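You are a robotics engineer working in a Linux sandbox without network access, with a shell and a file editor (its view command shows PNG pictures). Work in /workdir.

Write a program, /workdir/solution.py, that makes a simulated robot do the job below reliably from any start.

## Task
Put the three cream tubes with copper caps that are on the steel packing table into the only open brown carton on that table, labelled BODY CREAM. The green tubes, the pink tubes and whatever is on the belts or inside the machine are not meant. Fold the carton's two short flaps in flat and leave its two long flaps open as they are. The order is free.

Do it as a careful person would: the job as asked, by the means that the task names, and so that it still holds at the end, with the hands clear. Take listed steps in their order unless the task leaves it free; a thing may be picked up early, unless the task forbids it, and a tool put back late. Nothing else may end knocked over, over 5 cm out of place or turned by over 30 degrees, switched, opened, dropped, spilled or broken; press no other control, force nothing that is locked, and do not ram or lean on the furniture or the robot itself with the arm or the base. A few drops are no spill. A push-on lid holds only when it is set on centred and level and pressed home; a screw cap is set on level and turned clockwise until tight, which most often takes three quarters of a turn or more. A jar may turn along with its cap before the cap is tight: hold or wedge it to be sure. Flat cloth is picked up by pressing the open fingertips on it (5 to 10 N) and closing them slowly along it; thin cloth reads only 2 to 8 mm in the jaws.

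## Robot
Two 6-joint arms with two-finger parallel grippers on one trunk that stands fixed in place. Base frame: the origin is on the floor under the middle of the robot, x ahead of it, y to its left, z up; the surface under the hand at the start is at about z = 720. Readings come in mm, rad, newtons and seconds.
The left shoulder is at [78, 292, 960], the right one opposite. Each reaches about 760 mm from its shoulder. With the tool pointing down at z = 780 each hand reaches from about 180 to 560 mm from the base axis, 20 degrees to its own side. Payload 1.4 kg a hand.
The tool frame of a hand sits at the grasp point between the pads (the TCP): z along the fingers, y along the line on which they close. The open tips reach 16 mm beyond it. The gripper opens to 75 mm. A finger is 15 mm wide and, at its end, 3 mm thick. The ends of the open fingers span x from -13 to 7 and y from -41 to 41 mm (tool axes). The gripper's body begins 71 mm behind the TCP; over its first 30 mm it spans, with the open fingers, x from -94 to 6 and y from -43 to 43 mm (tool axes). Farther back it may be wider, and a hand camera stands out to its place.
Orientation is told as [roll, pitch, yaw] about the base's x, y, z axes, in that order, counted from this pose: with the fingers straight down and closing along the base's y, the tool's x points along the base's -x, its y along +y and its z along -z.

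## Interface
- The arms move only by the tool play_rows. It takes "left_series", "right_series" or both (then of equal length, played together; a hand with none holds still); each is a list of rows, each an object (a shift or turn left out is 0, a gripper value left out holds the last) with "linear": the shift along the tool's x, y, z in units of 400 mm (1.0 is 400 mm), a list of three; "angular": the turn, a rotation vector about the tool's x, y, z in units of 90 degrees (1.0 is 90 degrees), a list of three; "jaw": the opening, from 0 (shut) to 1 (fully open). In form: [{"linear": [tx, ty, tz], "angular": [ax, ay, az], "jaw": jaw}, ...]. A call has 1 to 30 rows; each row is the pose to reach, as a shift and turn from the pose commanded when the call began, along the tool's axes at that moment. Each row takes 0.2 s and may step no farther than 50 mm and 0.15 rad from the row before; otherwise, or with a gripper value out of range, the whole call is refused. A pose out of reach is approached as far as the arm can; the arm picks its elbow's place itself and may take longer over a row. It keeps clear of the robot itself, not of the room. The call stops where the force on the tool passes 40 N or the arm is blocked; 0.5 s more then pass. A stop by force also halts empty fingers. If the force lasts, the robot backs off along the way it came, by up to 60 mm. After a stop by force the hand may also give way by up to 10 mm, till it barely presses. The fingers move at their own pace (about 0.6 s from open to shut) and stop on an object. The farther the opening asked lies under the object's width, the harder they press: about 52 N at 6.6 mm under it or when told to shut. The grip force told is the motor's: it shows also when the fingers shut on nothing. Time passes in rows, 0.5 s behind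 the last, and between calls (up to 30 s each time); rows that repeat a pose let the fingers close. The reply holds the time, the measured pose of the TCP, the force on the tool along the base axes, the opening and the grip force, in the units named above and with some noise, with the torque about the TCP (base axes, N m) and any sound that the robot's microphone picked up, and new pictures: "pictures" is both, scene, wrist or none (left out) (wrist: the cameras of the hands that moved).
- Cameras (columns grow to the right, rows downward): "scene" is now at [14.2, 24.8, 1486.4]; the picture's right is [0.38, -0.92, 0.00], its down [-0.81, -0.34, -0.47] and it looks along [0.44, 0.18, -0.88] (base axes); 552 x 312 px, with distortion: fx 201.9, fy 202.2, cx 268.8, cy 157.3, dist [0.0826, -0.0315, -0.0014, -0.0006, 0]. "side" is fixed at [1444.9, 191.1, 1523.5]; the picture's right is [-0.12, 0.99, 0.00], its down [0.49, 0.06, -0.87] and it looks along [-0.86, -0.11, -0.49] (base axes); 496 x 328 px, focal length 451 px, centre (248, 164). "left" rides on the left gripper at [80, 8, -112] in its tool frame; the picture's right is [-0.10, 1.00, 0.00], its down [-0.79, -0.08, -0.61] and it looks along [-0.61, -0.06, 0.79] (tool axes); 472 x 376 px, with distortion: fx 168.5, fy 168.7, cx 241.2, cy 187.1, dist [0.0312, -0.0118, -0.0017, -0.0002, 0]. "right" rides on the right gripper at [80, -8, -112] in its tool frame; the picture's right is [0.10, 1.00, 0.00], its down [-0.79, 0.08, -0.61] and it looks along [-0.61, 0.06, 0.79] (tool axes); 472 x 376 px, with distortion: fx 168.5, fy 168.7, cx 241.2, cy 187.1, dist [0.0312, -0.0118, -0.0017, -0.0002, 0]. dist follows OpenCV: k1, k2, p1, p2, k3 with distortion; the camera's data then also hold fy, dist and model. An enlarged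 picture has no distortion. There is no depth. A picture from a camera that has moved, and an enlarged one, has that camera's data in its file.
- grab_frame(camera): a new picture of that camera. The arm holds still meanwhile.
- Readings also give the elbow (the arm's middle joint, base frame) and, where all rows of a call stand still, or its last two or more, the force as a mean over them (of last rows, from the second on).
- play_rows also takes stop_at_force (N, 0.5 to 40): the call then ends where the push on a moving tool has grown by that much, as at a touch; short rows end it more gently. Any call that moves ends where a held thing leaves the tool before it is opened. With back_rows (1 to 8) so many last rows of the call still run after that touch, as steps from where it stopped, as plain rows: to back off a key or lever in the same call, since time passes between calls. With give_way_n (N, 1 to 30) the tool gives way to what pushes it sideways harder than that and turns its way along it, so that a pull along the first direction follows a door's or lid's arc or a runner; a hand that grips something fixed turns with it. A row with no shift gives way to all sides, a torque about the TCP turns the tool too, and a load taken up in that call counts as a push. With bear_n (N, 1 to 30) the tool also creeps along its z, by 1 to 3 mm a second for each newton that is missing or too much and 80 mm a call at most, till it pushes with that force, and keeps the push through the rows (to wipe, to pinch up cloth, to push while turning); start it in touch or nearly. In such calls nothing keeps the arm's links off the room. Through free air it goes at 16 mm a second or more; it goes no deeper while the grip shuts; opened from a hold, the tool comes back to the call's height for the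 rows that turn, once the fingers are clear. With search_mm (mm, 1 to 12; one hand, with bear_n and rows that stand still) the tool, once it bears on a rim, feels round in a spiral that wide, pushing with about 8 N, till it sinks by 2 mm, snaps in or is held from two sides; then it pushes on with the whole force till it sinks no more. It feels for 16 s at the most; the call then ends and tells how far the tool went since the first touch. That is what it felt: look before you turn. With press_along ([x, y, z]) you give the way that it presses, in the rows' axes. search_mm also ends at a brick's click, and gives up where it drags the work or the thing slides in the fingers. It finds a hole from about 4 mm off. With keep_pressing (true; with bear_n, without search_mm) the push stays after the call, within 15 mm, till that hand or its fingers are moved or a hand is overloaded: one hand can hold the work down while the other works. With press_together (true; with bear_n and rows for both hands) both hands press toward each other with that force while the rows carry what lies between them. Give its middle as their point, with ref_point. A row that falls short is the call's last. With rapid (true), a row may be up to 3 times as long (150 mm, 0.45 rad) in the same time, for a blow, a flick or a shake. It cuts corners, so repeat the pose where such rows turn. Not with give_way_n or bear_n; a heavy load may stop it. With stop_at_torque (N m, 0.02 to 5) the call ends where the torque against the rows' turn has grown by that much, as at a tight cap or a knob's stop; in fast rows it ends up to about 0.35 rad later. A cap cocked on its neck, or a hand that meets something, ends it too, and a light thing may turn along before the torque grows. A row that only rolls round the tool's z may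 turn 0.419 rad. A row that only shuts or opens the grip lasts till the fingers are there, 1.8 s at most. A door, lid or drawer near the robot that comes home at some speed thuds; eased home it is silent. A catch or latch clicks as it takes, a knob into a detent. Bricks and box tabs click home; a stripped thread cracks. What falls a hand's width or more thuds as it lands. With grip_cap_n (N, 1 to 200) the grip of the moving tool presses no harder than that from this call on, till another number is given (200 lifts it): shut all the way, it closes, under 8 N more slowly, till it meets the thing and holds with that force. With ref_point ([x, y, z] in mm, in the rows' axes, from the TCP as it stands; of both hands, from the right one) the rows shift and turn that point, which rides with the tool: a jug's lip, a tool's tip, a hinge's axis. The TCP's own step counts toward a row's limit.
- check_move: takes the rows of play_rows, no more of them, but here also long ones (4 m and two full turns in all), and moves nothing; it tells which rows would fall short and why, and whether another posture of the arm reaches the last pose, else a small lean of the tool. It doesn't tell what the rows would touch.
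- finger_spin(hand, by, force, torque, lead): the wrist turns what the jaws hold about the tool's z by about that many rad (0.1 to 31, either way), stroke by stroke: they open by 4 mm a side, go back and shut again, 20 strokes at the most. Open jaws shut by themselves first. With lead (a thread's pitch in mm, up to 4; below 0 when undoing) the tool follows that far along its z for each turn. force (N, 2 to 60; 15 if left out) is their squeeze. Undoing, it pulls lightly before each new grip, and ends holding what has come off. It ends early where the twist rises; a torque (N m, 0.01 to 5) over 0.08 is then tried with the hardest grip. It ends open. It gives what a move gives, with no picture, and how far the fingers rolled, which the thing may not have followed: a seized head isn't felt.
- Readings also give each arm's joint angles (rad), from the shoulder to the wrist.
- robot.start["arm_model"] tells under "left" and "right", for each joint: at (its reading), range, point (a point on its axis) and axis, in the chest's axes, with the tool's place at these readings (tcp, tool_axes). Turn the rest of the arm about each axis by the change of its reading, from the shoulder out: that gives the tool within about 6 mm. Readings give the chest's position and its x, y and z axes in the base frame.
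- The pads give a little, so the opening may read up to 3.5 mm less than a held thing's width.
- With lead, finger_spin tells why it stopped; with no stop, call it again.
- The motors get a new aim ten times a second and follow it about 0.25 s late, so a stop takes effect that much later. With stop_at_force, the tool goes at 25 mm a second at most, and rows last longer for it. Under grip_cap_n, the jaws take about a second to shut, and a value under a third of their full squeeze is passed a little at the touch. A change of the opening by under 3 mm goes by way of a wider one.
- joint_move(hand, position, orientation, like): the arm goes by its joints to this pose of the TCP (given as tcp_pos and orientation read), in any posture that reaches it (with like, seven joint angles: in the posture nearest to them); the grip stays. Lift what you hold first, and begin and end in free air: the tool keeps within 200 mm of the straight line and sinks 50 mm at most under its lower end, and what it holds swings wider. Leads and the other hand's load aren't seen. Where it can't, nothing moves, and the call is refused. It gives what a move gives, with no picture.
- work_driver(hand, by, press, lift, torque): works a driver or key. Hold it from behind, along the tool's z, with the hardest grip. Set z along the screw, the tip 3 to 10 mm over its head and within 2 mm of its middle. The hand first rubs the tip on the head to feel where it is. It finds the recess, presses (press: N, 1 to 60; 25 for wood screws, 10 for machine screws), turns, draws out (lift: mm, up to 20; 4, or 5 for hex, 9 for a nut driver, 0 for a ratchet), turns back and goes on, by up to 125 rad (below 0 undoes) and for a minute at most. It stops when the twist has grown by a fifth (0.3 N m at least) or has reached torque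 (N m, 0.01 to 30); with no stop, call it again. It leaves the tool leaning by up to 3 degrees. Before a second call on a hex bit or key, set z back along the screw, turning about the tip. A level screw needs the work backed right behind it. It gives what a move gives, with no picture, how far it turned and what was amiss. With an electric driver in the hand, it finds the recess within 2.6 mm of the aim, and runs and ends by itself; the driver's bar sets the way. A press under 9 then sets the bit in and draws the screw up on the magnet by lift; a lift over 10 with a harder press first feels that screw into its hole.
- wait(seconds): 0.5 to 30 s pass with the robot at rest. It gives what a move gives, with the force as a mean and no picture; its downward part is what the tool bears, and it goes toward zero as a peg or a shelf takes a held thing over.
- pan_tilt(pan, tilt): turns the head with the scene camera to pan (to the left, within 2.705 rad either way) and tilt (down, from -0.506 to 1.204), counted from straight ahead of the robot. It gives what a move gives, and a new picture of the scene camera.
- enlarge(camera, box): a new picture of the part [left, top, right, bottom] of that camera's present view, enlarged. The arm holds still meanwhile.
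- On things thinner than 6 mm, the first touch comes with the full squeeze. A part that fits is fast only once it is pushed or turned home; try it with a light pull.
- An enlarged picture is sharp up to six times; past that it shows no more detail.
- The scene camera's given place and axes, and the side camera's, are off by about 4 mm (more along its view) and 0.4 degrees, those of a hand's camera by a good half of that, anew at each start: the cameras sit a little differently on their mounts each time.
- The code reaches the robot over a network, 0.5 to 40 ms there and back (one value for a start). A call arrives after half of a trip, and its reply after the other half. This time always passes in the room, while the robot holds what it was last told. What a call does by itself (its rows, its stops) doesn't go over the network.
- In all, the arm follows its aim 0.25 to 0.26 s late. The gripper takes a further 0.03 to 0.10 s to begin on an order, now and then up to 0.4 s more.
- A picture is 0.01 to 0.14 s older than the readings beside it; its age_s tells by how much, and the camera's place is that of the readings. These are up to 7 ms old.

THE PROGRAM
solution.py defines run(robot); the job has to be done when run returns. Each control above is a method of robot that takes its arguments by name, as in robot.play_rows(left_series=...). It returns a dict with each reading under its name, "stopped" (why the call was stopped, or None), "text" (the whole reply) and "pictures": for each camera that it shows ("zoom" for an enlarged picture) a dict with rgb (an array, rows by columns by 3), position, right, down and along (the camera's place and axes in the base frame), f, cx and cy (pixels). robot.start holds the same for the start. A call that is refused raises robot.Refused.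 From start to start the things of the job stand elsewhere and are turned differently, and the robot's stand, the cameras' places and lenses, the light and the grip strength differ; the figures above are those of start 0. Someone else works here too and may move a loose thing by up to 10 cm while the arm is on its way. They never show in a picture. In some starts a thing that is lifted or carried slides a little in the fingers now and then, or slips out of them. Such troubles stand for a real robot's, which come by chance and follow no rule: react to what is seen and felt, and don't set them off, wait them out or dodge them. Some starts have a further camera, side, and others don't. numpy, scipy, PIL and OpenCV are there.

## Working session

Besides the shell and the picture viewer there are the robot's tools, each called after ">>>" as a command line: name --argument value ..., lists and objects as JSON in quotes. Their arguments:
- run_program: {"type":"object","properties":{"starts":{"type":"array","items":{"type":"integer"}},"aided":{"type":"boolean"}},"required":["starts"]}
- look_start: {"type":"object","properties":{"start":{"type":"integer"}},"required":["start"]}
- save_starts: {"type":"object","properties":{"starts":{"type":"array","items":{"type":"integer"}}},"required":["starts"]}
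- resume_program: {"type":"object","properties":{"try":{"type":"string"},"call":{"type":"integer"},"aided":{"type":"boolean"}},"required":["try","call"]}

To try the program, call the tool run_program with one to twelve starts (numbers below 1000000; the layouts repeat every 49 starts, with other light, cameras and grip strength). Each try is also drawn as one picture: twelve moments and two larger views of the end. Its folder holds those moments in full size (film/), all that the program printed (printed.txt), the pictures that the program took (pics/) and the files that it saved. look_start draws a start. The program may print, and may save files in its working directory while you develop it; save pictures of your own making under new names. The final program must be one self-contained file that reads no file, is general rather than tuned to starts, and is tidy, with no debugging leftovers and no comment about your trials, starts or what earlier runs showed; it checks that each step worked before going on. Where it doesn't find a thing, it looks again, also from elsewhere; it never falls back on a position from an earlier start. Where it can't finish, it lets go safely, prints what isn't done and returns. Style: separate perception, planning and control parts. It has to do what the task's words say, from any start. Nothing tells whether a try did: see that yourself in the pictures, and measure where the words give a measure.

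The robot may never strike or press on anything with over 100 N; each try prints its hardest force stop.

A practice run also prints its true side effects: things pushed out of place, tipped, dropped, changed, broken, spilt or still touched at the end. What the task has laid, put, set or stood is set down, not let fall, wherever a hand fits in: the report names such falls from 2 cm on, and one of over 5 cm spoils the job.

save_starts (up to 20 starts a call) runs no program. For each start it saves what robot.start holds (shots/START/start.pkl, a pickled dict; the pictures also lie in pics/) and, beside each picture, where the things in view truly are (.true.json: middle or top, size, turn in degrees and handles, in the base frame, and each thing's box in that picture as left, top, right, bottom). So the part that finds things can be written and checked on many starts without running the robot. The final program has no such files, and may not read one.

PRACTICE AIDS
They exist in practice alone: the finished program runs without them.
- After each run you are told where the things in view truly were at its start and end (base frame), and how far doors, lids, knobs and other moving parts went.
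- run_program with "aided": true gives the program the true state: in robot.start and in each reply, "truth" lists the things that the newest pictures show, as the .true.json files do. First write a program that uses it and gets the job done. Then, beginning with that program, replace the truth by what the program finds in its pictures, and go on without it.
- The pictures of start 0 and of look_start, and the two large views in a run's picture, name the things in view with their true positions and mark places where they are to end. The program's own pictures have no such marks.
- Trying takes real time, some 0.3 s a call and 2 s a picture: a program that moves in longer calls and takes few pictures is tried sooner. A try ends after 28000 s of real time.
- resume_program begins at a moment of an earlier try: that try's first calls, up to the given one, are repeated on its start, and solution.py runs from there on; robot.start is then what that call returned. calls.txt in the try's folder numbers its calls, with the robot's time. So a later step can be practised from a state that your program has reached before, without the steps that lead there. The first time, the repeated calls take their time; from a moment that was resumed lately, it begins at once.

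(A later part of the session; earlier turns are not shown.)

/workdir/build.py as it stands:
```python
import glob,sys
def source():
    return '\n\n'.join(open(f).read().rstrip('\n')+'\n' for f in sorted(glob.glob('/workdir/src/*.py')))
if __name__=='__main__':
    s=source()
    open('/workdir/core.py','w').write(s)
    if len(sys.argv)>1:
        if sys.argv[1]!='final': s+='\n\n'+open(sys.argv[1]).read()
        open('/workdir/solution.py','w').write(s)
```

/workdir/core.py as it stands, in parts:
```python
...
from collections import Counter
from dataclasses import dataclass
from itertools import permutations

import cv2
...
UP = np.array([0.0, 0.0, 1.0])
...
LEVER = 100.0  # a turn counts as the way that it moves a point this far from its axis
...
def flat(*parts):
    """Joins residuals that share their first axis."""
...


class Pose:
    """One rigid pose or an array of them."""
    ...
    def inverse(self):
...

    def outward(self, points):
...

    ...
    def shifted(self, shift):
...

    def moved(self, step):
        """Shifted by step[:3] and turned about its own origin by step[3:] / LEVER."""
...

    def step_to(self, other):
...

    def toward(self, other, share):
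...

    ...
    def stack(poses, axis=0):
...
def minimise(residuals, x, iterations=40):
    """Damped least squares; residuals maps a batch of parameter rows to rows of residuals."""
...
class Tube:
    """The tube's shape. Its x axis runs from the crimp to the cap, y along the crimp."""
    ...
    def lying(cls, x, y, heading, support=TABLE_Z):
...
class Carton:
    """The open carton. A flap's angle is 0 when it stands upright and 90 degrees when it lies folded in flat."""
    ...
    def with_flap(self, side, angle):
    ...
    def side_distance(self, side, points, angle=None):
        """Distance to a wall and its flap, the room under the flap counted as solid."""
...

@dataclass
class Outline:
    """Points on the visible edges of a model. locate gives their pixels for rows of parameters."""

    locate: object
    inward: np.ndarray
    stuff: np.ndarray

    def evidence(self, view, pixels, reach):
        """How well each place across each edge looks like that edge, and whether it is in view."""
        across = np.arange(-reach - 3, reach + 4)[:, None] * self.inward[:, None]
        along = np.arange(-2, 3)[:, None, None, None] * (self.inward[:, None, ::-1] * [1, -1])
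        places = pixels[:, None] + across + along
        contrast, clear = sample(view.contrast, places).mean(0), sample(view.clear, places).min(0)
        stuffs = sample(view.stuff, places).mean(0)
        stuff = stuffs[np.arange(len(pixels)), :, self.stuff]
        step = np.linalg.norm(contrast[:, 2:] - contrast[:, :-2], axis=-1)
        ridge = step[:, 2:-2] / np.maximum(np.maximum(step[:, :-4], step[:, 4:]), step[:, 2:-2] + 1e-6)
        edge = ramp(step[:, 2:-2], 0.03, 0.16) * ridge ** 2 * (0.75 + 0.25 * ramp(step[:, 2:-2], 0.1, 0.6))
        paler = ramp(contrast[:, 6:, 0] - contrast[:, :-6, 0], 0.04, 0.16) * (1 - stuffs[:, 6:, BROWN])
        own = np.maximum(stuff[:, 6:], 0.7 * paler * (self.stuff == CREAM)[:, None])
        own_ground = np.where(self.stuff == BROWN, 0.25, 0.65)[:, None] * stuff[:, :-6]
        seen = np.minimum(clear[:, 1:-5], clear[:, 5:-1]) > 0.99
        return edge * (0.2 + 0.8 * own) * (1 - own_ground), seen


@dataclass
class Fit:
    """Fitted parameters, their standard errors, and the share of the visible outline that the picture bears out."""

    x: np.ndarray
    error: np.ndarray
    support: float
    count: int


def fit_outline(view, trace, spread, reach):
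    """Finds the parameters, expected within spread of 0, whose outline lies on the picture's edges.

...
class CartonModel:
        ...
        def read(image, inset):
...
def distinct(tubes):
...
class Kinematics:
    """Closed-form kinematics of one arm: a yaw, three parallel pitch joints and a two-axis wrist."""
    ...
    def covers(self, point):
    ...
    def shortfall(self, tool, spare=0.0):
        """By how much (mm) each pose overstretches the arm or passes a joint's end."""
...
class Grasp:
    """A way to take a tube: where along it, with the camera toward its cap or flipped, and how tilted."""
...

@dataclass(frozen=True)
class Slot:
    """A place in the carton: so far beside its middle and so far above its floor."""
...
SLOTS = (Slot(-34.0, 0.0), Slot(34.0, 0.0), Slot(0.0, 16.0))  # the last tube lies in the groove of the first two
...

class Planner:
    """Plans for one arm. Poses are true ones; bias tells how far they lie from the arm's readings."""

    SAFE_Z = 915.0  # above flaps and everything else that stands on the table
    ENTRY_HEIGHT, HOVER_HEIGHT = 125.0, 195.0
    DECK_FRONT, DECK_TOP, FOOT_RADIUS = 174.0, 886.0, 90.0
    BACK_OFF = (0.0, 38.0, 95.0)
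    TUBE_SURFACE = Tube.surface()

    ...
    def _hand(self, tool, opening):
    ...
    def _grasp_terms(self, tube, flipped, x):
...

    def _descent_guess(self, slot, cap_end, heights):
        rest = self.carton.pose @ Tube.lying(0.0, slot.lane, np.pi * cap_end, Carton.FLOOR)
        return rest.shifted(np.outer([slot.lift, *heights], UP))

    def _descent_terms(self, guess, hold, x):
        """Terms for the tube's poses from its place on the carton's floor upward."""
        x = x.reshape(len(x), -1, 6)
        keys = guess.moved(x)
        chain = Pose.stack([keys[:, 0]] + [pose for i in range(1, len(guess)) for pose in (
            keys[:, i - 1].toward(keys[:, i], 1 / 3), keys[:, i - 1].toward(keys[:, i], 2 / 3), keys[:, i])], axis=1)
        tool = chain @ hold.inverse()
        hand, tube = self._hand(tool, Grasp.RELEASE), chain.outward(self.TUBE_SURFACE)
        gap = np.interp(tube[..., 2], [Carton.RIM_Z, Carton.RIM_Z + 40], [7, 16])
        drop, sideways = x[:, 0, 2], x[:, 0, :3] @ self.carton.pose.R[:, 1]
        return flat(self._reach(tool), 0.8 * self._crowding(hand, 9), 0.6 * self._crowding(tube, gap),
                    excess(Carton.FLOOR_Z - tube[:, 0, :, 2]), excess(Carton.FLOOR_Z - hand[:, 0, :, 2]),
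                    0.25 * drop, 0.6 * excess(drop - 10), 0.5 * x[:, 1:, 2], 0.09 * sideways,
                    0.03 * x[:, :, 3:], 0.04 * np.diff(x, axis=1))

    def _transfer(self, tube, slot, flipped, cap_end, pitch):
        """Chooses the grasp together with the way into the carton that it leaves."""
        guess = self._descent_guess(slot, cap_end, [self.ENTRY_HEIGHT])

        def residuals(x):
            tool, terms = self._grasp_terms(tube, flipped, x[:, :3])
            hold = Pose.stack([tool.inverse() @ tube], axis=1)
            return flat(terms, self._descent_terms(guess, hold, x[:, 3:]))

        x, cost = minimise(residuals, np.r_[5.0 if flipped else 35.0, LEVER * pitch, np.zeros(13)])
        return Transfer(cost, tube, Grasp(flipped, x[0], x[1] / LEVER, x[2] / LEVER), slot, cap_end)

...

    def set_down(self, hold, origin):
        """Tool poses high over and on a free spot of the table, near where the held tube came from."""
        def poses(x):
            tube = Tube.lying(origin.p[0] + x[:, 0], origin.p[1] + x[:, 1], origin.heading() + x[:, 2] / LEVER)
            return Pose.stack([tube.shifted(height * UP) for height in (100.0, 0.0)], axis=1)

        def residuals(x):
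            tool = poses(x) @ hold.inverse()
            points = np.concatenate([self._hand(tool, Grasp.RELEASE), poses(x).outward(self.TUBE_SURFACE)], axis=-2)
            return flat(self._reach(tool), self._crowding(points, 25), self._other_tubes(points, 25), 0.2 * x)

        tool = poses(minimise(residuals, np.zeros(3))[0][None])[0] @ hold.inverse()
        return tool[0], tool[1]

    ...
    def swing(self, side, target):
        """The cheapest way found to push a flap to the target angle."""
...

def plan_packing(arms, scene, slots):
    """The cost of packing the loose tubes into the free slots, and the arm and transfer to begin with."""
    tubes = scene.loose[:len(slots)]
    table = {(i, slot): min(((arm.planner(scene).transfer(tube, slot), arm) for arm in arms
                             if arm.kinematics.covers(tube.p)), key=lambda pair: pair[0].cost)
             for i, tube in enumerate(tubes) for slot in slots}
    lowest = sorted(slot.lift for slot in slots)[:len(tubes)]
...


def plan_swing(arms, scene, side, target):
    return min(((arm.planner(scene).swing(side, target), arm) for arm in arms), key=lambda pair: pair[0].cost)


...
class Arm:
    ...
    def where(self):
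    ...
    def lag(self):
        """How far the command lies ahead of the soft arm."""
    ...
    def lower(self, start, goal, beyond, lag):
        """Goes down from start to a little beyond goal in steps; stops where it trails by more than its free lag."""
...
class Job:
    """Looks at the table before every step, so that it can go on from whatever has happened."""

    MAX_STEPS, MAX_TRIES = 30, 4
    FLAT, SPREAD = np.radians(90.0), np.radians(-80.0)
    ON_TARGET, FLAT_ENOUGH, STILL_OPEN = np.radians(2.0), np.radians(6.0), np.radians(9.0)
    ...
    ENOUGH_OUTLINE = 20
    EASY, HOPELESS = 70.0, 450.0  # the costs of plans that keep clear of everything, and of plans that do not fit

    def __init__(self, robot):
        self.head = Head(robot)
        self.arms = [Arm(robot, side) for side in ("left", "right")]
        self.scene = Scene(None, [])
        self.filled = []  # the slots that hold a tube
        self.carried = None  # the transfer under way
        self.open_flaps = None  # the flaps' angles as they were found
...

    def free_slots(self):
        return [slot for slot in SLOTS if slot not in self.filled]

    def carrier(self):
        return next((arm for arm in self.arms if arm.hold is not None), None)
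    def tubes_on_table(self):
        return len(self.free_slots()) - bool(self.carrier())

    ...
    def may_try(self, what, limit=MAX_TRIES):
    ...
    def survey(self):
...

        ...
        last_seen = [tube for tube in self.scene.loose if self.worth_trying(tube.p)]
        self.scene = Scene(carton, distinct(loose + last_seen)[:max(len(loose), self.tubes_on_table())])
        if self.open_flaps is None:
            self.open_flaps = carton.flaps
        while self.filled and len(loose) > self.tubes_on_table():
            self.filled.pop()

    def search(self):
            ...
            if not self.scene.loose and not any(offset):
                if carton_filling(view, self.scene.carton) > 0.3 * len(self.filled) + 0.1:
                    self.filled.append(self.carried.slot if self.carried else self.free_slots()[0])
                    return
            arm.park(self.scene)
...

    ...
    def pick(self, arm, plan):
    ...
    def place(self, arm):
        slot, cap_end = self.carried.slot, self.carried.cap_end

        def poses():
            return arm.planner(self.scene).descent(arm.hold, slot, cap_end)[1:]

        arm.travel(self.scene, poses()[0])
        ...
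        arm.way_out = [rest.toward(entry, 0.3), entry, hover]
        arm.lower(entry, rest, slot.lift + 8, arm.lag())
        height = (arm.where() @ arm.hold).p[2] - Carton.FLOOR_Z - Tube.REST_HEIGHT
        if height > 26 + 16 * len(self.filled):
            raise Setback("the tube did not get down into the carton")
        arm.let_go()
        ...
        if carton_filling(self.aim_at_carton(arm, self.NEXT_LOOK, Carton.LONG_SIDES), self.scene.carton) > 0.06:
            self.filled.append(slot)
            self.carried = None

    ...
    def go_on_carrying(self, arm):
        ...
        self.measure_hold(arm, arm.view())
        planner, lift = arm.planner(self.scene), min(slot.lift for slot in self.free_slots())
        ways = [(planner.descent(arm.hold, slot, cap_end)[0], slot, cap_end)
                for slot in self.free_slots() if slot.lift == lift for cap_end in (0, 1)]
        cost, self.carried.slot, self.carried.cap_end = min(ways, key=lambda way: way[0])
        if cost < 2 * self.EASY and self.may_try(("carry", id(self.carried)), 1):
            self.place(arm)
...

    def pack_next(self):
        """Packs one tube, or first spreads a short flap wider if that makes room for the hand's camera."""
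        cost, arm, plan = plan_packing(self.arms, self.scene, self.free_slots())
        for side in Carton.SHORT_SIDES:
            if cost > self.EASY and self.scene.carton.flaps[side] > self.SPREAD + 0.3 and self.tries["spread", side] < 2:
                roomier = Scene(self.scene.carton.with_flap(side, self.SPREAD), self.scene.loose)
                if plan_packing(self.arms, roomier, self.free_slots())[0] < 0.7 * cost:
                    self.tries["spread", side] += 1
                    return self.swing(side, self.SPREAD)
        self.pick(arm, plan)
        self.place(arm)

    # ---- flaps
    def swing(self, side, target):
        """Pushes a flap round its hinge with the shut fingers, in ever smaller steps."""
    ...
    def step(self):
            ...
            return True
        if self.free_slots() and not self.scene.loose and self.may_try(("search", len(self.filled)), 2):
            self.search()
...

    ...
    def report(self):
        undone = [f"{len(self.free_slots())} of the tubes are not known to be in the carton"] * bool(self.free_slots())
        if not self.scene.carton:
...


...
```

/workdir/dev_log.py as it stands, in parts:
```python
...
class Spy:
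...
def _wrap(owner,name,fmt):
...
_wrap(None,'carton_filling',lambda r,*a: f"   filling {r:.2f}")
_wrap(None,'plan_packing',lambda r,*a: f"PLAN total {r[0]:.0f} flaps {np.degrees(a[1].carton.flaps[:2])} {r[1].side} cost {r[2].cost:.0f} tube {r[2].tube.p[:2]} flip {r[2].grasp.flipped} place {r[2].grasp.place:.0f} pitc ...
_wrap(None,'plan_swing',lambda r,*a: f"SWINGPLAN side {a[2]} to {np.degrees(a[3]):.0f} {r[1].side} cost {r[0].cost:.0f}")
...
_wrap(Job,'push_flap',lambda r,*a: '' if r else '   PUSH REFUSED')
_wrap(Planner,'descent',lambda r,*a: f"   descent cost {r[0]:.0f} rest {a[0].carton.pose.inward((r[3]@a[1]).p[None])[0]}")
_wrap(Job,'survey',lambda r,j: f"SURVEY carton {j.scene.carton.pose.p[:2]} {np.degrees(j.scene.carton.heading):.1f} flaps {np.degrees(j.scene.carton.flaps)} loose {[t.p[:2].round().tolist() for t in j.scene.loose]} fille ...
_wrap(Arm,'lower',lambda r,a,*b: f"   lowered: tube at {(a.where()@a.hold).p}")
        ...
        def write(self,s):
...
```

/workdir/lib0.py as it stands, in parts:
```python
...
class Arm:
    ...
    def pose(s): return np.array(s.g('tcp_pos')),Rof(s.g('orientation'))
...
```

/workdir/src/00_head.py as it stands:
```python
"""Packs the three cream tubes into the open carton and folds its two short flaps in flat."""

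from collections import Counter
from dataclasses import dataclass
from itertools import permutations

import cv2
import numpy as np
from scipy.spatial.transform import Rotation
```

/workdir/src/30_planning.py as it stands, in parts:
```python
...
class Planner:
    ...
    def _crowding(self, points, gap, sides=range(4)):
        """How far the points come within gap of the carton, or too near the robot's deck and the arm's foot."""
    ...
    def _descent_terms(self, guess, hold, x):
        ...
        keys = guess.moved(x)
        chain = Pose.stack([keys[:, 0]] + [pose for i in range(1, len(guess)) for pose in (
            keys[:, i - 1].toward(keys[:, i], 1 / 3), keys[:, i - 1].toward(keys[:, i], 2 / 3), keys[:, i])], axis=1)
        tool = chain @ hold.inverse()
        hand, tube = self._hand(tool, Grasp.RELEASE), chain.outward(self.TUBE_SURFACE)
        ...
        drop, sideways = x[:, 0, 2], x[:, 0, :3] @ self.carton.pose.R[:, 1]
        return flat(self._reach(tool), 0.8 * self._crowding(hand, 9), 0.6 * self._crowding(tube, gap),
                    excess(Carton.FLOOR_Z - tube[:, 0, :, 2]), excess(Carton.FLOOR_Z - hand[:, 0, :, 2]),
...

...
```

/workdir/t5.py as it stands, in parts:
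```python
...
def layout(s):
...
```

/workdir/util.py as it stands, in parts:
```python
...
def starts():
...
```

```bash
cd /workdir && cp -r src src_bak_020 && python3 - <<'E'
p='src/30_planning.py'; s=open(p).read()
def rep(old,new):
    global s
    assert s.count(old)==1,(s.count(old),old)
    s=s.replace(old,new)
rep(s[s.index('@dataclass\nclass Scene:'):s.index('@dataclass\nclass Grasp:')],'''@dataclass
class Slot:
    """A tube's place in the carton: so far beside its middle and above its floor, with the cap toward this end."""

    lane: float
    lift: float
    cap_end: int


@dataclass
class Scene:
    """What is known of the table: the carton, the tubes that are still out and the slots of the packed ones."""

    carton: Carton
    loose: list
    packed: list

    def slot(self, lane, cap_end):
        """The slot in a lane, on top of what lies there. Tubes nest better with their caps at opposite ends."""
        lifts = [0.0]
        for other in self.packed:
            wide, high = (37.0, 37.0) if other.cap_end == cap_end else (48.0, 21.0)
            if abs(lane - other.lane) < wide:
                lifts.append(other.lift + high * np.sqrt(1 - ((lane - other.lane) / wide) ** 2))
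        return Slot(lane, max(lifts), cap_end)

    def slot_under(self, tube):
        local = self.carton.pose.inverse() @ tube
        return self.slot(local.p[1], int(local.R[0, 0] < 0))

    def free_slots(self):
        """The lowest slots. The first two tubes go along the walls, to leave room."""
        lanes = (-34.0, 34.0) if len(self.packed) < 2 else (-34.0, 0.0, 34.0)
        slots = [self.slot(lane, cap_end) for lane in lanes for cap_end in (0, 1)]
        return [slot for slot in slots if slot.lift < min(other.lift for other in slots) + 18]


''')
rep(s[s.index('@dataclass(frozen=True)\nclass Slot:'):s.index('@dataclass\nclass Swing:')],'''@dataclass
class Transfer:
    """A plan for one tube: how to take it and where to lay it."""

    cost: float
    tube: Pose
    grasp: Grasp
    slot: Slot


''')
rep('''    def _descent_guess(self, slot, cap_end, heights):
        rest = self.carton.pose @ Tube.lying(0.0, slot.lane, np.pi * cap_end, Carton.FLOOR)
        return rest.shifted(np.outer([slot.lift, *heights], UP))
''','''    def _descent_guess(self, slot, heights):
        rest = self.carton.pose @ Tube.lying(0.0, slot.lane, np.pi * slot.cap_end, Carton.FLOOR)
        return rest.shifted(np.outer([slot.lift, *heights], UP))

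    def _pile_cost(self, tube):
        """Grows with the height at which a tube laid here would meet those that are packed."""
        return (0.2 * (self.scene.slot_under(tube).lift - min(slot.lift for slot in self.scene.free_slots()))) ** 2
''')
rep("0.09 * sideways","SIDEWAYS * sideways")
rep(s[s.index('    def _transfer('):s.index('    def set_down(')],'''    def _transfer(self, tube, slot, flipped, pitch):
        """Chooses the grasp together with the way into the carton that it leaves."""
        guess = self._descent_guess(slot, [self.ENTRY_HEIGHT])

        def residuals(x):
            tool, terms = self._grasp_terms(tube, flipped, x[:, :3])
            hold = Pose.stack([tool.inverse() @ tube], axis=1)
            return flat(terms, self._descent_terms(guess, hold, x[:, 3:]))

        x, cost = minimise(residuals, np.r_[5.0 if flipped else 35.0, LEVER * pitch, np.zeros(13)])
        grasp = Grasp(flipped, x[0], x[1] / LEVER, x[2] / LEVER)
        return Transfer(cost + self._pile_cost(guess[0].moved(x[3:9])), tube, grasp, slot)

    def transfer(self, tube):
        """The cheapest way found to bring a tube into the carton."""
        plans = [self._transfer(tube, slot, flipped, 0.0) for slot in self.scene.free_slots() for flipped in (False, True)]
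        plans.sort(key=lambda plan: plan.cost)
        if plans[0].cost > 25:
            plans += [self._transfer(tube, plan.slot, plan.grasp.flipped, pitch)
                      for plan in plans[:3] for pitch in (-0.35, 0.35)]
        return min(plans, key=lambda plan: plan.cost)

    def descent(self, hold, slot):
        """Cost and tool poses for a held tube: above the flaps, just above the rim, and set down."""
        guess = self._descent_guess(slot, [self.ENTRY_HEIGHT, self.HOVER_HEIGHT])
        x, cost = minimise(lambda x: self._descent_terms(guess, hold, x), np.zeros(18), 60)
        tube = guess.moved(x.reshape(3, 6))
        tool = tube @ hold.inverse()
        return cost + self._pile_cost(tube[0]), tool[2], tool[1], tool[0]

''')
rep(s[s.index('def plan_packing('):s.index('def plan_swing(')],'''def plan_transfer(arms, scene):
    """The easiest transfer, with its arm. Hard ones come last, when the hand need not go so deep."""
    return min(((arm.planner(scene).transfer(tube), arm) for tube in scene.loose for arm in arms
                if arm.kinematics.covers(tube.p)), key=lambda pair: pair[0].cost)


''')
s=s.replace("class Planner:","SIDEWAYS=0.09\nclass Planner:")
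open(p,'w').write(s)

p='src/50_job.py'; s=open(p).read()
rep('''    MAX_STEPS, MAX_TRIES = 30, 4
''','''    TUBES, MAX_STEPS, MAX_TRIES = 3, 30, 4
''')
rep("EASY, HOPELESS = 70.0, 450.0","EASY, HOPELESS = 45.0, 450.0")
rep('''        self.scene = Scene(None, [])
        self.filled = []  # the slots that hold a tube
''','''        self.scene = Scene(None, [], [])
''')
rep('''    def free_slots(self):
        return [slot for slot in SLOTS if slot not in self.filled]

''','''    def tubes_to_pack(self):
        return self.TUBES - len(self.scene.packed)

''')
rep("return len(self.free_slots()) - bool(self.carrier())","return self.tubes_to_pack() - bool(self.carrier())")
rep('''        self.scene = Scene(carton, distinct(loose + last_seen)[:max(len(loose), self.tubes_on_table())])
''','''        self.scene.carton, self.scene.loose = carton, distinct(loose + last_seen)[:max(len(loose), self.tubes_on_table())]
''')
rep('''        while self.filled and len(loose) > self.tubes_on_table():
            self.filled.pop()
''','''        while self.scene.packed and len(loose) > self.tubes_on_table():
            self.scene.packed.pop()
''')
rep('''> 0.3 * len(self.filled) + 0.1:
                    self.filled.append(self.carried.slot if self.carried else self.free_slots()[0])
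''','''> 0.3 * len(self.scene.packed) + 0.1:
                    self.scene.packed.append(self.carried.slot if self.carried else self.scene.slot(0.0, 0))
''')
rep('''        slot, cap_end = self.carried.slot, self.carried.cap_end

        def poses():
            return arm.planner(self.scene).descent(arm.hold, slot, cap_end)[1:]
''','''        def poses():
            return arm.planner(self.scene).descent(arm.hold, self.carried.slot)[1:]
''')
rep('''        arm.lower(entry, rest, slot.lift + 8, arm.lag())
        height = (arm.where() @ arm.hold).p[2] - Carton.FLOOR_Z - Tube.REST_HEIGHT
        if height > 26 + 16 * len(self.filled):
''','''        arm.lower(entry, rest, self.carried.slot.lift + 8, arm.lag())
        tube = arm.where() @ arm.hold
        slot = self.scene.slot_under(tube)
        if tube.p[2] - Carton.FLOOR_Z - Tube.REST_HEIGHT > 26 + max(slot.lift, 16 * len(self.scene.packed)):
''')
rep("            self.filled.append(slot)\n","            self.scene.packed.append(slot)\n")
rep('''        planner, lift = arm.planner(self.scene), min(slot.lift for slot in self.free_slots())
        ways = [(planner.descent(arm.hold, slot, cap_end)[0], slot, cap_end)
                for slot in self.free_slots() if slot.lift == lift for cap_end in (0, 1)]
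        cost, self.carried.slot, self.carried.cap_end = min(ways, key=lambda way: way[0])
        if cost < 2 * self.EASY and''','''        ways = [(arm.planner(self.scene).descent(arm.hold, slot)[0], slot) for slot in self.scene.free_slots()]
        cost, self.carried.slot = min(ways, key=lambda way: way[0])
        if cost < 3 * self.EASY and''')
rep('''        cost, arm, plan = plan_packing(self.arms, self.scene, self.free_slots())
        for side in Carton.SHORT_SIDES:
            if cost > self.EASY and self.scene.carton.flaps[side] > self.SPREAD + 0.3 and self.tries["spread", side] < 2:
                roomier = Scene(self.scene.carton.with_flap(side, self.SPREAD), self.scene.loose)
                if plan_packing(self.arms, roomier, self.free_slots())[0] < 0.7 * cost:
                    self.tries["spread", side] += 1
                    return self.swing(side, self.SPREAD)
        self.pick(arm, plan)
        self.place(arm)
''','''        (plan, arm), carton = plan_transfer(self.arms, self.scene), self.scene.carton
        spread = [(plan_transfer(self.arms, replace(self.scene, carton=carton.with_flap(side, self.SPREAD)))[0].cost, side)
                  for side in Carton.SHORT_SIDES
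                  if plan.cost > self.EASY and carton.flaps[side] > self.SPREAD + 0.3 and self.tries["spread", side] < 2]
        cost, side = min(spread, default=(np.inf, None))
        if cost < 0.7 * plan.cost:
            self.tries["spread", side] += 1
            self.swing(side, self.SPREAD)
        else:
            self.pick(arm, plan)
            self.place(arm)
''')
rep('''if self.free_slots() and not self.scene.loose and self.may_try(("search", len(self.filled)), 2):''','''if self.tubes_to_pack() and not self.scene.loose and self.may_try(("search", self.tubes_to_pack()), 3):''')
rep('''[f"{len(self.free_slots())} of the tubes are not known to be in the carton"] * bool(self.free_slots())''','''[f"{self.tubes_to_pack()} of the tubes are not known to be in the carton"] * bool(self.tubes_to_pack())''')
open(p,'w').write(s)
p='src/00_head.py'; s=open(p).read()
rep("from dataclasses import dataclass\nfrom itertools import permutations\n","from dataclasses import dataclass, replace\n")
open(p,'w').write(s)
p='dev_log.py'; s=open(p).read()
i=s.index("_wrap(None,'plan_packing'"); j=s.index('\n',i)
s=s[:i]+'''_wrap(None,'plan_transfer',lambda r,*a: f"PLAN flaps {np.degrees(a[1].carton.flaps[:2])} {r[1].side} cost {r[0].cost:.0f} tube {r[0].tube.p[:2]} flip {r[0].grasp.flipped} place {r[0].grasp.place:.0f} pitch {np.degrees(r[0].grasp.pitch):.0f} tilt {np.degrees(r[0].grasp.tilt):.0f} slot {r[0].slot.lane:.0f}/{r[0].slot.lift:.0f}/{r[0].slot.cap_end}")'''+s[j:]
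rep("filled {len(j.filled)}","packed {[(round(t.lane),round(t.lift),t.cap_end) for t in j.scene.packed]}")
open(p,'w').write(s)
E
python3 build.py; cat > t7.py <<'E'
from t5 import *
import core
class A:
    def __init__(s,K,side): s.kinematics=K; s.side=side
    def planner(s,scene): return Planner(s.kinematics,np.zeros(6),scene)
def clear(P,plan):
    tool=plan.grasp.tool(plan.tube); hold=tool.inverse()@plan.tube
    c,h,e,r=P.descent(hold,plan.slot)
    path=Pose.stack([r.toward(e,t) for t in np.linspace(0,1,8)]); H=P._hand(path,53.)
    d=np.array([P.carton.side_distance(k,H).min(0) for k in range(4)]); n=len(Kinematics.KNUCKLE)
    T=(path@hold).outward(P.TUBE_SURFACE); dt=min(P.carton.side_distance(k,T).min() for k in range(4))
    loc=P.carton.pose.inverse()@(r@hold); sl=P.scene.slot_under(r@hold)
    return sl,f"hand {d.min(1).round().astype(int)} tube {dt:.0f} lane {sl.lane:.0f} pile {sl.lift:.0f} end {sl.cap_end} z {loc.p[2]-16.8:.0f} roll {np.degrees(np.arcsin(loc.R[2,1])):.0f} short {P.kinematics.shortfall(path).max():.0f}"
core.SIDEWAYS=float(sys.argv[1])
for s in [int(a) for a in sys.argv[2:]] or util.starts():
    carton,tubes,K=layout(s); arms=[A(K[a],a) for a in K]; scene=Scene(carton,tubes,[]); t0=time.time()
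    print('start',s,carton.pose.p[:2],round(np.degrees(carton.heading)))
    while scene.loose:
        plan,arm=plan_transfer(arms,scene); carton=scene.carton
        spread=[(plan_transfer(arms,replace(scene,carton=carton.with_flap(side,Job.SPREAD)))[0].cost,side) for side in(0,1) if plan.cost>Job.EASY and carton.flaps[side]>Job.SPREAD+0.3]
        cost,side=min(spread,default=(np.inf,None))
        if cost<0.7*plan.cost: print('  spread',side,round(plan.cost),round(cost)); scene.carton=carton.with_flap(side,Job.SPREAD); continue
        sl,txt=clear(arm.planner(scene),plan)
        print(f"  {arm.side} cost {plan.cost:.0f} flip {int(plan.grasp.flipped)} want {plan.slot.lane:.0f}",txt,flush=True)
        scene.loose.remove(plan.tube); scene.packed.append(sl)
E
export OMP_NUM_THREADS=1 OPENBLAS_NUM_THREADS=1; (python3 t7.py 0.09 3 24 29 13 0 > o1.txt &  python3 t7.py 0.2 3 24 29 13 0 > o2.txt; wait); cat o1.txt o2.txt
```

```text
start 3 [367. 122.] -23
  right cost 20 flip 1 want 34 hand [ 8  8  8 22] tube 7 lane 14 pile 0 end 1 z 6 roll -7 short 0
  right cost 38 flip 0 want -34 hand [16 10  9  6] tube 7 lane -6 pile 19 end 0 z 3 roll -1 short 0
  left cost 12 flip 0 want 34 hand [ 9 14  8 23] tube 7 lane 27 pile 35 end 1 z 31 roll -11 short 0
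start 24 [560.   2.] 44
  left cost 25 flip 1 want -34 hand [ 8  8 15 10] tube 7 lane -24 pile 0 end 1 z 9 roll 16 short 0
  spread 1 169 49
  right cost 49 flip 0 want 34 hand [78  1  1 24] tube 3 lane 14 pile 0 end 1 z 19 roll -1 short 0
  right cost 23 flip 0 want 0 hand [58  9  9 20] tube 7 lane -5 pile 32 end 1 z 34 roll -6 short 0
start 29 [485. 126.] 60
  left cost 25 flip 1 want -34 hand [-3 20 22  4] tube 5 lane -8 pile 0 end 1 z 26 roll -2 short 0
  left cost 50 flip 1 want -34 hand [64 -7 23  9] tube 4 lane -9 pile 21 end 0 z 45 roll -6 short 0
  left cost 328 flip 1 want 34 hand [58 -9 18  7] tube 4 lane 9 pile 53 end 0 z 35 roll -14 short 0
start 13 [401. 175.] 85
  left cost 23 flip 1 want -34 hand [21 -3 22  8] tube 5 lane -7 pile 0 end 0 z 25 roll -0 short 0
  left cost 34 flip 1 want -34 hand [-6 41 23  9] tube 4 lane -8 pile 21 end 1 z 42 roll -1 short 0
  spread 1 162 83
  right cost 83 flip 0 want 34 hand [79  3  9 22] tube 3 lane 20 pile 45 end 1 z 26 roll -8 short 0
start 0 [506.  96.] 175
  left cost 19 flip 0 want 34 hand [ 7  8  6 22] tube 7 lane 13 pile 0 end 0 z 12 roll 6 short 0
  spread 0 98 53
  left cost 53 flip 1 want -34 hand [-15  54   8   6] tube -8 lane -9 pile 19 end 1 z 37 roll 4 short 0
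  right cost 27 flip 1 want -34 hand [ 5 34 17  8] tube 5 lane -24 pile 39 end 0 z 48 roll -15 short 0
start 3 [367. 122.] -23
  right cost 26 flip 1 want 34 hand [ 8  8  8 22] tube 7 lane 25 pile 0 end 1 z 9 roll -16 short 0
  right cost 32 flip 0 want -34 hand [ 9 19  8  5] tube 6 lane -13 pile 13 end 0 z 10 roll -3 short 0
  left cost 7 flip 0 want 0 hand [ 9 24 17 14] tube 7 lane -0 pile 33 end 1 z 33 roll 0 short 0
start 24 [560.   2.] 44
  left cost 28 flip 1 want -34 hand [ 8  9 16  9] tube 7 lane -26 pile 0 end 1 z 9 roll 17 short 0
  spread 1 173 55
  right cost 55 flip 0 want 34 hand [78  0  7 23] tube 3 lane 11 pile 4 end 1 z 17 roll 3 short 0
  right cost 27 flip 0 want -34 hand [54 10 26  9] tube 7 lane -30 pile 37 end 1 z 36 roll -3 short 0
start 29 [485. 126.] 60
  left cost 29 flip 1 want -34 hand [-3 21 22  5] tube 5 lane -12 pile 0 end 1 z 25 roll 1 short 0
  spread 1 127 58
  left cost 58 flip 1 want 34 hand [ 58 -13   5   7] tube -7 lane 9 pile 19 end 0 z 36 roll 6 short 0
  right cost 20 flip 0 want -34 hand [83  4 23  8] tube 6 lane -25 pile 35 end 1 z 40 roll 6 short 0
start 13 [401. 175.] 85
  left cost 26 flip 1 want -34 hand [21 -3 22  8] tube 5 lane -12 pile 0 end 0 z 25 roll -3 short 0
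  left cost 51 flip 1 want 34 hand [-8 23  3  5] tube 1 lane 3 pile 20 end 1 z 31 roll -3 short 0
  spread 1 46 17
  right cost 17 flip 0 want -34 hand [52  8 21  9] tube 7 lane -29 pile 38 end 1 z 28 roll 10 short 0
start 0 [506.  96.] 175
  left cost 38 flip 0 want -34 hand [ 7  7 22  7] tube 7 lane -12 pile 0 end 0 z 13 roll -5 short 0
  spread 0 102 53
  left cost 53 flip 1 want 34 hand [-12  58   4   6] tube -5 lane 9 pile 19 end 1 z 35 roll -15 short 0
  right cost 31 flip 1 want -34 hand [ 6 28 16  9] tube 7 lane -24 pile 35 end 0 z 39 roll -14 short 0
```

```bash
cd /workdir && python3 - <<'E'
p='src/30_planning.py'; s=open(p).read()
def rep(old,new):
    global s
    assert s.count(old)==1,(s.count(old),old)
    s=s.replace(old,new)
rep('''        chain = Pose.stack([keys[:, 0]] + [pose for i in range(1, len(guess)) for pose in (
            keys[:, i - 1].toward(keys[:, i], 1 / 3), keys[:, i - 1].toward(keys[:, i], 2 / 3), keys[:, i])], axis=1)
''','''        along = np.r_[np.linspace(0, 1, 8), 1.33, 1.67, 2.0]
        along = along[along <= len(guess) - 1]
        low = np.minimum(along.astype(int), len(guess) - 2)
        chain = keys[:, low].toward(keys[:, low + 1], along - low)
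''')
rep("0.8 * self._crowding(hand, 9), 0.6 * self._crowding(tube, gap)","0.7 * self._crowding(hand, 9), 0.45 * self._crowding(tube, gap)")
open(p,'w').write(s)
p='src/50_job.py'; s=open(p).read()
rep("EASY, HOPELESS = 45.0, 450.0","EASY, HOPELESS = 30.0, 450.0")
rep("if cost < 3 * self.EASY and","if cost < self.HOPELESS / 3 and")
open(p,'w').write(s)
E
python3 build.py; export OMP_NUM_THREADS=1 OPENBLAS_NUM_THREADS=1; time (python3 t7.py 0.15 3 24 29 6 > o1.txt &  python3 t7.py 0.15 13 0 45 37 > o2.txt; wait); cat o1.txt o2.txt
```

```text
start 3 [367. 122.] -23
  right cost 24 flip 1 want 34 hand [ 8  8  8 22] tube 7 lane 20 pile 0 end 1 z 7 roll -12 short 0
  spread 0 50 6
  left cost 6 flip 0 want -34 hand [ 9 10 22  9] tube 7 lane -25 pile 0 end 1 z 6 roll 14 short 0
  right cost 0 flip 0 want 0 hand [20 35 14 16] tube 7 lane 1 pile 19 end 0 z 19 roll 1 short 0
start 24 [560.   2.] 44
  left cost 19 flip 0 want -34 hand [12 10 13  9] tube 7 lane -26 pile 0 end 1 z 8 roll 16 short 0
  spread 1 174 48
  right cost 48 flip 0 want 34 hand [78  0  8 23] tube 3 lane 8 pile 14 end 1 z 16 roll 4 short 0
  right cost 23 flip 0 want -34 hand [54 12 25  9] tube 7 lane -29 pile 37 end 1 z 40 roll -2 short 0
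start 29 [485. 126.] 60
  left cost 27 flip 1 want -34 hand [ 8  9 22  9] tube 7 lane -24 pile 0 end 1 z 9 roll 12 short 0
  spread 1 128 48
  right cost 48 flip 0 want 34 hand [78  0  8 22] tube 3 lane 9 pile 16 end 1 z 16 roll 3 short 0
  right cost 12 flip 0 want -34 hand [64  8 24  9] tube 6 lane -24 pile 37 end 1 z 42 roll 4 short 0
start 6 [531.  -6.] 7
  spread 1 116 11
  left cost 11 flip 0 want -34 hand [39  8 16  9] tube 7 lane -25 pile 0 end 1 z 8 roll 14 short 0
  right cost 11 flip 0 want 34 hand [44  8  9 19] tube 7 lane 25 pile 0 end 1 z 10 roll -10 short 0
  right cost 21 flip 1 want 34 hand [ 5  9 21  5] tube 5 lane 21 pile 21 end 0 z 28 roll 4 short 0
start 13 [401. 175.] 85
  left cost 25 flip 1 want -34 hand [19 -4 22  8] tube 5 lane -10 pile 0 end 0 z 22 roll -2 short 0
  left cost 42 flip 1 want 34 hand [-7 28  4  6] tube -1 lane 5 pile 20 end 1 z 35 roll -4 short 0
  spread 1 66 26
  right cost 26 flip 1 want -34 hand [12  6  7 12] tube 7 lane -21 pile 37 end 0 z 43 roll -14 short 0
start 0 [506.  96.] 175
  left cost 28 flip 0 want -34 hand [ 7  7 22  9] tube 7 lane -11 pile 0 end 0 z 12 roll -4 short 0
  spread 0 122 47
  right cost 47 flip 0 want 34 hand [ 2 81  7 22] tube 3 lane 15 pile 25 end 0 z 20 roll 6 short 0
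  right cost 22 flip 0 want -34 hand [ 8 72 20  9] tube 6 lane -24 pile 35 end 0 z 33 roll -10 short 0
start 45 [475.  86.] -179
  spread 0 40 4
  left cost 4 flip 0 want 34 hand [ 9 22  9 22] tube 7 lane 27 pile 0 end 0 z 5 roll 12 short 0
  right cost 12 flip 0 want -34 hand [ 8 41 17  9] tube 7 lane -27 pile 0 end 0 z 10 roll -14 short 0
  right cost 8 flip 0 want 0 hand [11 52 10 19] tube 7 lane 1 pile 26 end 0 z 26 roll -3 short 0
start 37 [428.  99.] 91
  spread 1 56 5
  right cost 5 flip 0 want -34 hand [34  9 22  9] tube 7 lane -25 pile 0 end 1 z 3 roll 6 short 0
  right cost 27 flip 0 want 34 hand [47  8  8 22] tube 7 lane 9 pile 15 end 1 z 6 roll -3 short 0
  spread 0 439 7
  left cost 7 flip 0 want -34 hand [27  9 23  9] tube 7 lane -27 pile 28 end 0 z 24 roll -16 short 0
real	8m45.407s
user	14m39.895s
sys	0m26.204s
```

```bash
cd /workdir && cat > t9.py <<'E'
from t5 import *
import core
np.set_printoptions(precision=1,suppress=True,linewidth=200)
core.SIDEWAYS=0.15
carton,tubes,K=layout(13); scene=Scene(carton,tubes,[])
P=Planner(K['left'],np.zeros(6),scene)
for tube in tubes:
    if not K['left'].covers(tube.p): continue
    plan=P.transfer(tube); tool=plan.grasp.tool(tube); hold=tool.inverse()@tube
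    c,h,e,r=P.descent(hold,plan.slot)
    print(tube.p,plan.cost,plan.grasp,plan.slot,'descent',c)
    if plan.cost>60: continue
    path=Pose.stack([r.toward(e,t) for t in np.linspace(0,1,15)]); H=P._hand(path,53.)
    d=np.array([carton.side_distance(k,H) for k in range(4)]); print(d.min(2).round()); print(d.min(0).argmin(1))
    path=Pose.stack([(r@hold).toward(e@hold,t) for t in np.linspace(0,1,15)])@hold.inverse(); H=P._hand(path,53.)
    d=np.array([carton.side_distance(k,H) for k in range(4)]); print(d.min(2).round()); print(np.degrees(np.linalg.norm(r.step_to(e)[3:])/100))
E
python3 t9.py
```

```text
[ 510.  -162.   730.8] 236.5932558944472 Grasp(flipped=True, place=np.float64(-6.707605624677185), pitch=np.float64(-0.3817612417099735), tilt=np.float64(0.47772868142546143)) Slot(lane=-34.0, lift=0.0, cap_end=1) descent 1133.4387588911554
[ 370.  -162.   730.8] 48.852815062710704 Grasp(flipped=True, place=np.float64(-10.545736921709775), pitch=np.float64(-0.20461135799212637), tilt=np.float64(0.1051738617087347)) Slot(lane=-34.0, lift=0.0, cap_end=1) descent 754.8413318392087
[[-1. -3. -5. -3.  4. 11. 17. 24. 31. 40. 49. 57. 66. 74. 77.]
 [33. 35. 37. 39. 41. 43. 45. 47. 49. 51. 53. 55. 57. 58. 60.]
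 [23. 23. 23. 23. 27. 31. 32. 35. 39. 40. 42. 41. 43. 43. 45.]
 [ 8.  9.  9. 13. 18. 19. 22. 26. 29. 30. 32. 33. 34. 35. 40.]]
[48 48 48 48 48 48 48 48 12 12 13 13  0  0  0]
[[-1. -3. -5. -3.  4. 11. 17. 24. 31. 40. 49. 57. 66. 74. 77.]
 [33. 35. 37. 39. 41. 43. 45. 47. 49. 51. 53. 55. 57. 58. 60.]
 [23. 23. 23. 23. 27. 31. 32. 35. 39. 40. 42. 41. 43. 43. 45.]
 [ 8.  9.  9. 13. 18. 19. 22. 26. 29. 30. 32. 33. 34. 35. 40.]]
11.897837537018846
[430.  398.  730.8] 24.706731447078422 Grasp(flipped=True, place=np.float64(-15.031272673939172), pitch=np.float64(-0.07141488464171651), tilt=np.float64(-0.005667996661983196)) Slot(lane=-34.0, lift=0.0, cap_end=0) descent 373.87631822242435
[[21. 20. 19. 18. 19. 21. 24. 26. 29. 32. 34. 37. 40. 42. 45.]
 [-4.  2.  9. 16. 24. 31. 38. 45. 51. 58. 64. 68. 69. 69. 69.]
 [22. 22. 22. 23. 24. 26. 29. 33. 35. 39. 42. 44. 44. 47. 47.]
 [ 8.  8.  9. 11. 13. 17. 18. 22. 26. 27. 29. 29. 31. 31. 36.]]
[46 47 47 20 19 19 18 18 18 17 16 16 15 15 15]
[[21. 20. 19. 18. 19. 21. 24. 26. 29. 32. 34. 37. 40. 42. 45.]
 [-4.  2.  9. 16. 24. 31. 38. 44. 51. 58. 64. 68. 69. 69. 69.]
 [22. 22. 22. 23. 24. 26. 29. 33. 35. 39. 42. 44. 44. 47. 47.]
 [ 8.  8.  9. 11. 13. 17. 18. 22. 26. 27. 29. 29. 31. 31. 36.]]
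10.596720821722998
```

```bash
cd /workdir && python3 - <<'E'
p='src/30_planning.py'; s=open(p).read()
def rep(old,new):
    global s
    assert s.count(old)==1,(s.count(old),old)
    s=s.replace(old,new)
rep('''    """A plan for one tube: how to take it and where to lay it."""

    cost: float
    tube: Pose
    grasp: Grasp
    slot: Slot
''','''    """A plan for one tube: how to take it, where to lay it, and how it is shifted and turned on its way down."""

    cost: float
    tube: Pose
    grasp: Grasp
    slot: Slot
    steps: np.ndarray
''')
rep('''tube, grasp, slot)
''','''tube, grasp, slot, x[3:].reshape(2, 6))
''')
rep(s[s.index('    def descent('):s.index('    def set_down(')],'''    def descent(self, hold, slot, steps):
        """Cost and tool poses for a held tube: above the flaps, just above the rim, and set down.

        It begins with the planned steps, and tries the tube level and pitched if they no longer fit."""
        guess, tries = self._descent_guess(slot, [self.ENTRY_HEIGHT, self.HOVER_HEIGHT]), []
        pitched = np.r_[0, 0, 15, 25 * self.carton.pose.R[:, 1]]
        for start in (steps[[0, 1, 1]], np.zeros(6), pitched, pitched * [1, 1, 1, -1, -1, -1]):
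            x, cost = minimise(lambda x: self._descent_terms(guess, hold, x), np.broadcast_to(start, (3, 6)).ravel(), 60)
            tries.append((cost + self._pile_cost(guess[0].moved(x[:6])), guess.moved(x.reshape(3, 6)) @ hold.inverse()))
            if cost < 40:
                break
        cost, tool = min(tries, key=lambda pair: pair[0])
        return cost, tool[2], tool[1], tool[0]

''')
rep("SIDEWAYS * sideways","0.15 * sideways")
rep("SIDEWAYS=0.09\n","")
open(p,'w').write(s)
p='src/50_job.py'; s=open(p).read()
rep("descent(arm.hold, self.carried.slot)[1:]","descent(arm.hold, self.carried.slot, self.carried.steps)[1:]")
rep('''        ways = [(arm.planner(self.scene).descent(arm.hold, slot)[0], slot) for slot in self.scene.free_slots()]
''','''        planner = arm.planner(self.scene)
        ways = [(planner.descent(arm.hold, slot, self.carried.steps)[0], slot) for slot in self.scene.free_slots()]
''')
open(p,'w').write(s)
E
sed -i 's/P.descent(hold,plan.slot)/P.descent(hold,plan.slot,plan.steps)/; s/return sl,f"hand/return sl,f"desc {c:.0f} hand/; /SIDEWAYS/d; s/sys.argv\[2:\]/sys.argv[1:]/' t7.py
python3 build.py; export OMP_NUM_THREADS=1 OPENBLAS_NUM_THREADS=1; time (python3 t7.py 13 12 26 > o1.txt &  python3 t7.py 15 48 19 > o2.txt; wait); cat o1.txt o2.txt
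```

```text
start 13 [401. 175.] 85
  left cost 25 flip 1 want -34 desc 10 hand [ 9  8 22  9] tube 7 lane -24 pile 0 end 0 z 9 roll -15 short 0
  spread 1 50 30
  left cost 30 flip 1 want 34 desc 20 hand [9 8 8 9] tube 7 lane 12 pile 5 end 0 z 10 roll 2 short 0
  right cost 7 flip 0 want 0 desc 2 hand [73  9 15 17] tube 6 lane 0 pile 25 end 1 z 29 roll 1 short 0
start 12 [409. 136.] -104
  spread 1 82 8
  left cost 8 flip 0 want 34 desc 7 hand [ 9 19  9 22] tube 7 lane 25 pile 0 end 1 z 7 roll -14 short 0
  spread 0 72 34
  right cost 34 flip 0 want -34 desc 31 hand [ 8 50 21  8] tube 6 lane -10 pile 15 end 0 z 10 roll -2 short 0
  right cost 3 flip 0 want 34 desc 2 hand [ 9 40  9 23] tube 7 lane 28 pile 21 end 0 z 21 roll 9 short 0
start 26 [435.  91.] -102
  spread 0 62 6
  right cost 6 flip 0 want 34 desc 5 hand [ 9 34  9 20] tube 7 lane 26 pile 0 end 0 z 5 roll 7 short 0
  right cost 23 flip 0 want -34 desc 16 hand [ 8 47 22  8] tube 7 lane -13 pile 0 end 0 z 8 roll -4 short 0
  spread 1 559 2
  left cost 2 flip 0 want 0 desc 0 hand [ 9 44 15 16] tube 7 lane 0 pile 20 end 1 z 20 roll -0 short 0
start 15 [496. 160.] 29
  left cost 24 flip 1 want -34 desc 11 hand [ 8  8 22  9] tube 7 lane -21 pile 0 end 0 z 9 roll -13 short 0
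  spread 1 49 25
  left cost 25 flip 1 want 34 desc 14 hand [9 8 8 9] tube 7 lane 20 pile 0 end 0 z 11 roll 8 short 0
  right cost 30 flip 0 want -34 desc 12 hand [82  8 23  8] tube 6 lane -20 pile 21 end 1 z 27 roll 0 short 0
start 48 [532.  39.] 8
  spread 1 145 6
  left cost 6 flip 0 want -34 desc 7 hand [27  9 21  9] tube 7 lane -27 pile 0 end 1 z 7 roll 13 short 0
  right cost 32 flip 0 want 34 desc 27 hand [45  6  8  8] tube 6 lane 24 pile 0 end 1 z 13 roll -9 short 0
  right cost 24 flip 0 want 0 desc 9 hand [55  9 19  9] tube 7 lane -3 pile 28 end 1 z 30 roll -20 short 0
start 19 [492. 144.] -16
  spread 1 51 7
  left cost 7 flip 0 want 34 desc 6 hand [ 9 10  9 22] tube 7 lane 25 pile 0 end 1 z 7 roll -10 short 0
  left cost 55 flip 1 want -34 desc 32 hand [ 9  7 22  9] tube 7 lane -16 pile 11 end 0 z 13 roll -15 short 0
  right cost 21 flip 0 want 34 desc 17 hand [73  9  9 18] tube 6 lane 27 pile 37 end 1 z 40 roll -16 short 0
real	6m15.419s
user	11m25.271s
sys	0m20.362s
```

```bash
cd /workdir && sed -i 's/r\[3\]@a\[1\]/r[3]@a[1]/' dev_log.py && python3 build.py dev_log.py && python3 -c "import solution" && cat > summ.sh <<'E'
#!/bin/bash
# summ.sh runprefix : one block per try
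for d in runs/$1*; do echo "== $d"; grep -h "^PLAN\|descent cost\|lowered\|^Looking\|adapted\|REFUSED\|^Not done\|^The " $d/trace.txt | sed -E 's/^PLAN.* (left|right) cost ([0-9]+).*flip (.).*slot ([^ ]+).*/|P\1 \2 f\3 \4/; s/ +descent cost ([0-9]+).*/d\1/; s/ +lowered.* ([0-9.]+) *\].*/z\1/; s/ +adapted cost ([0-9]+).*/|S\1/' | tr '\n' ' '; echo; done
E
chmod +x summ.sh
```

```text
(no output)
```

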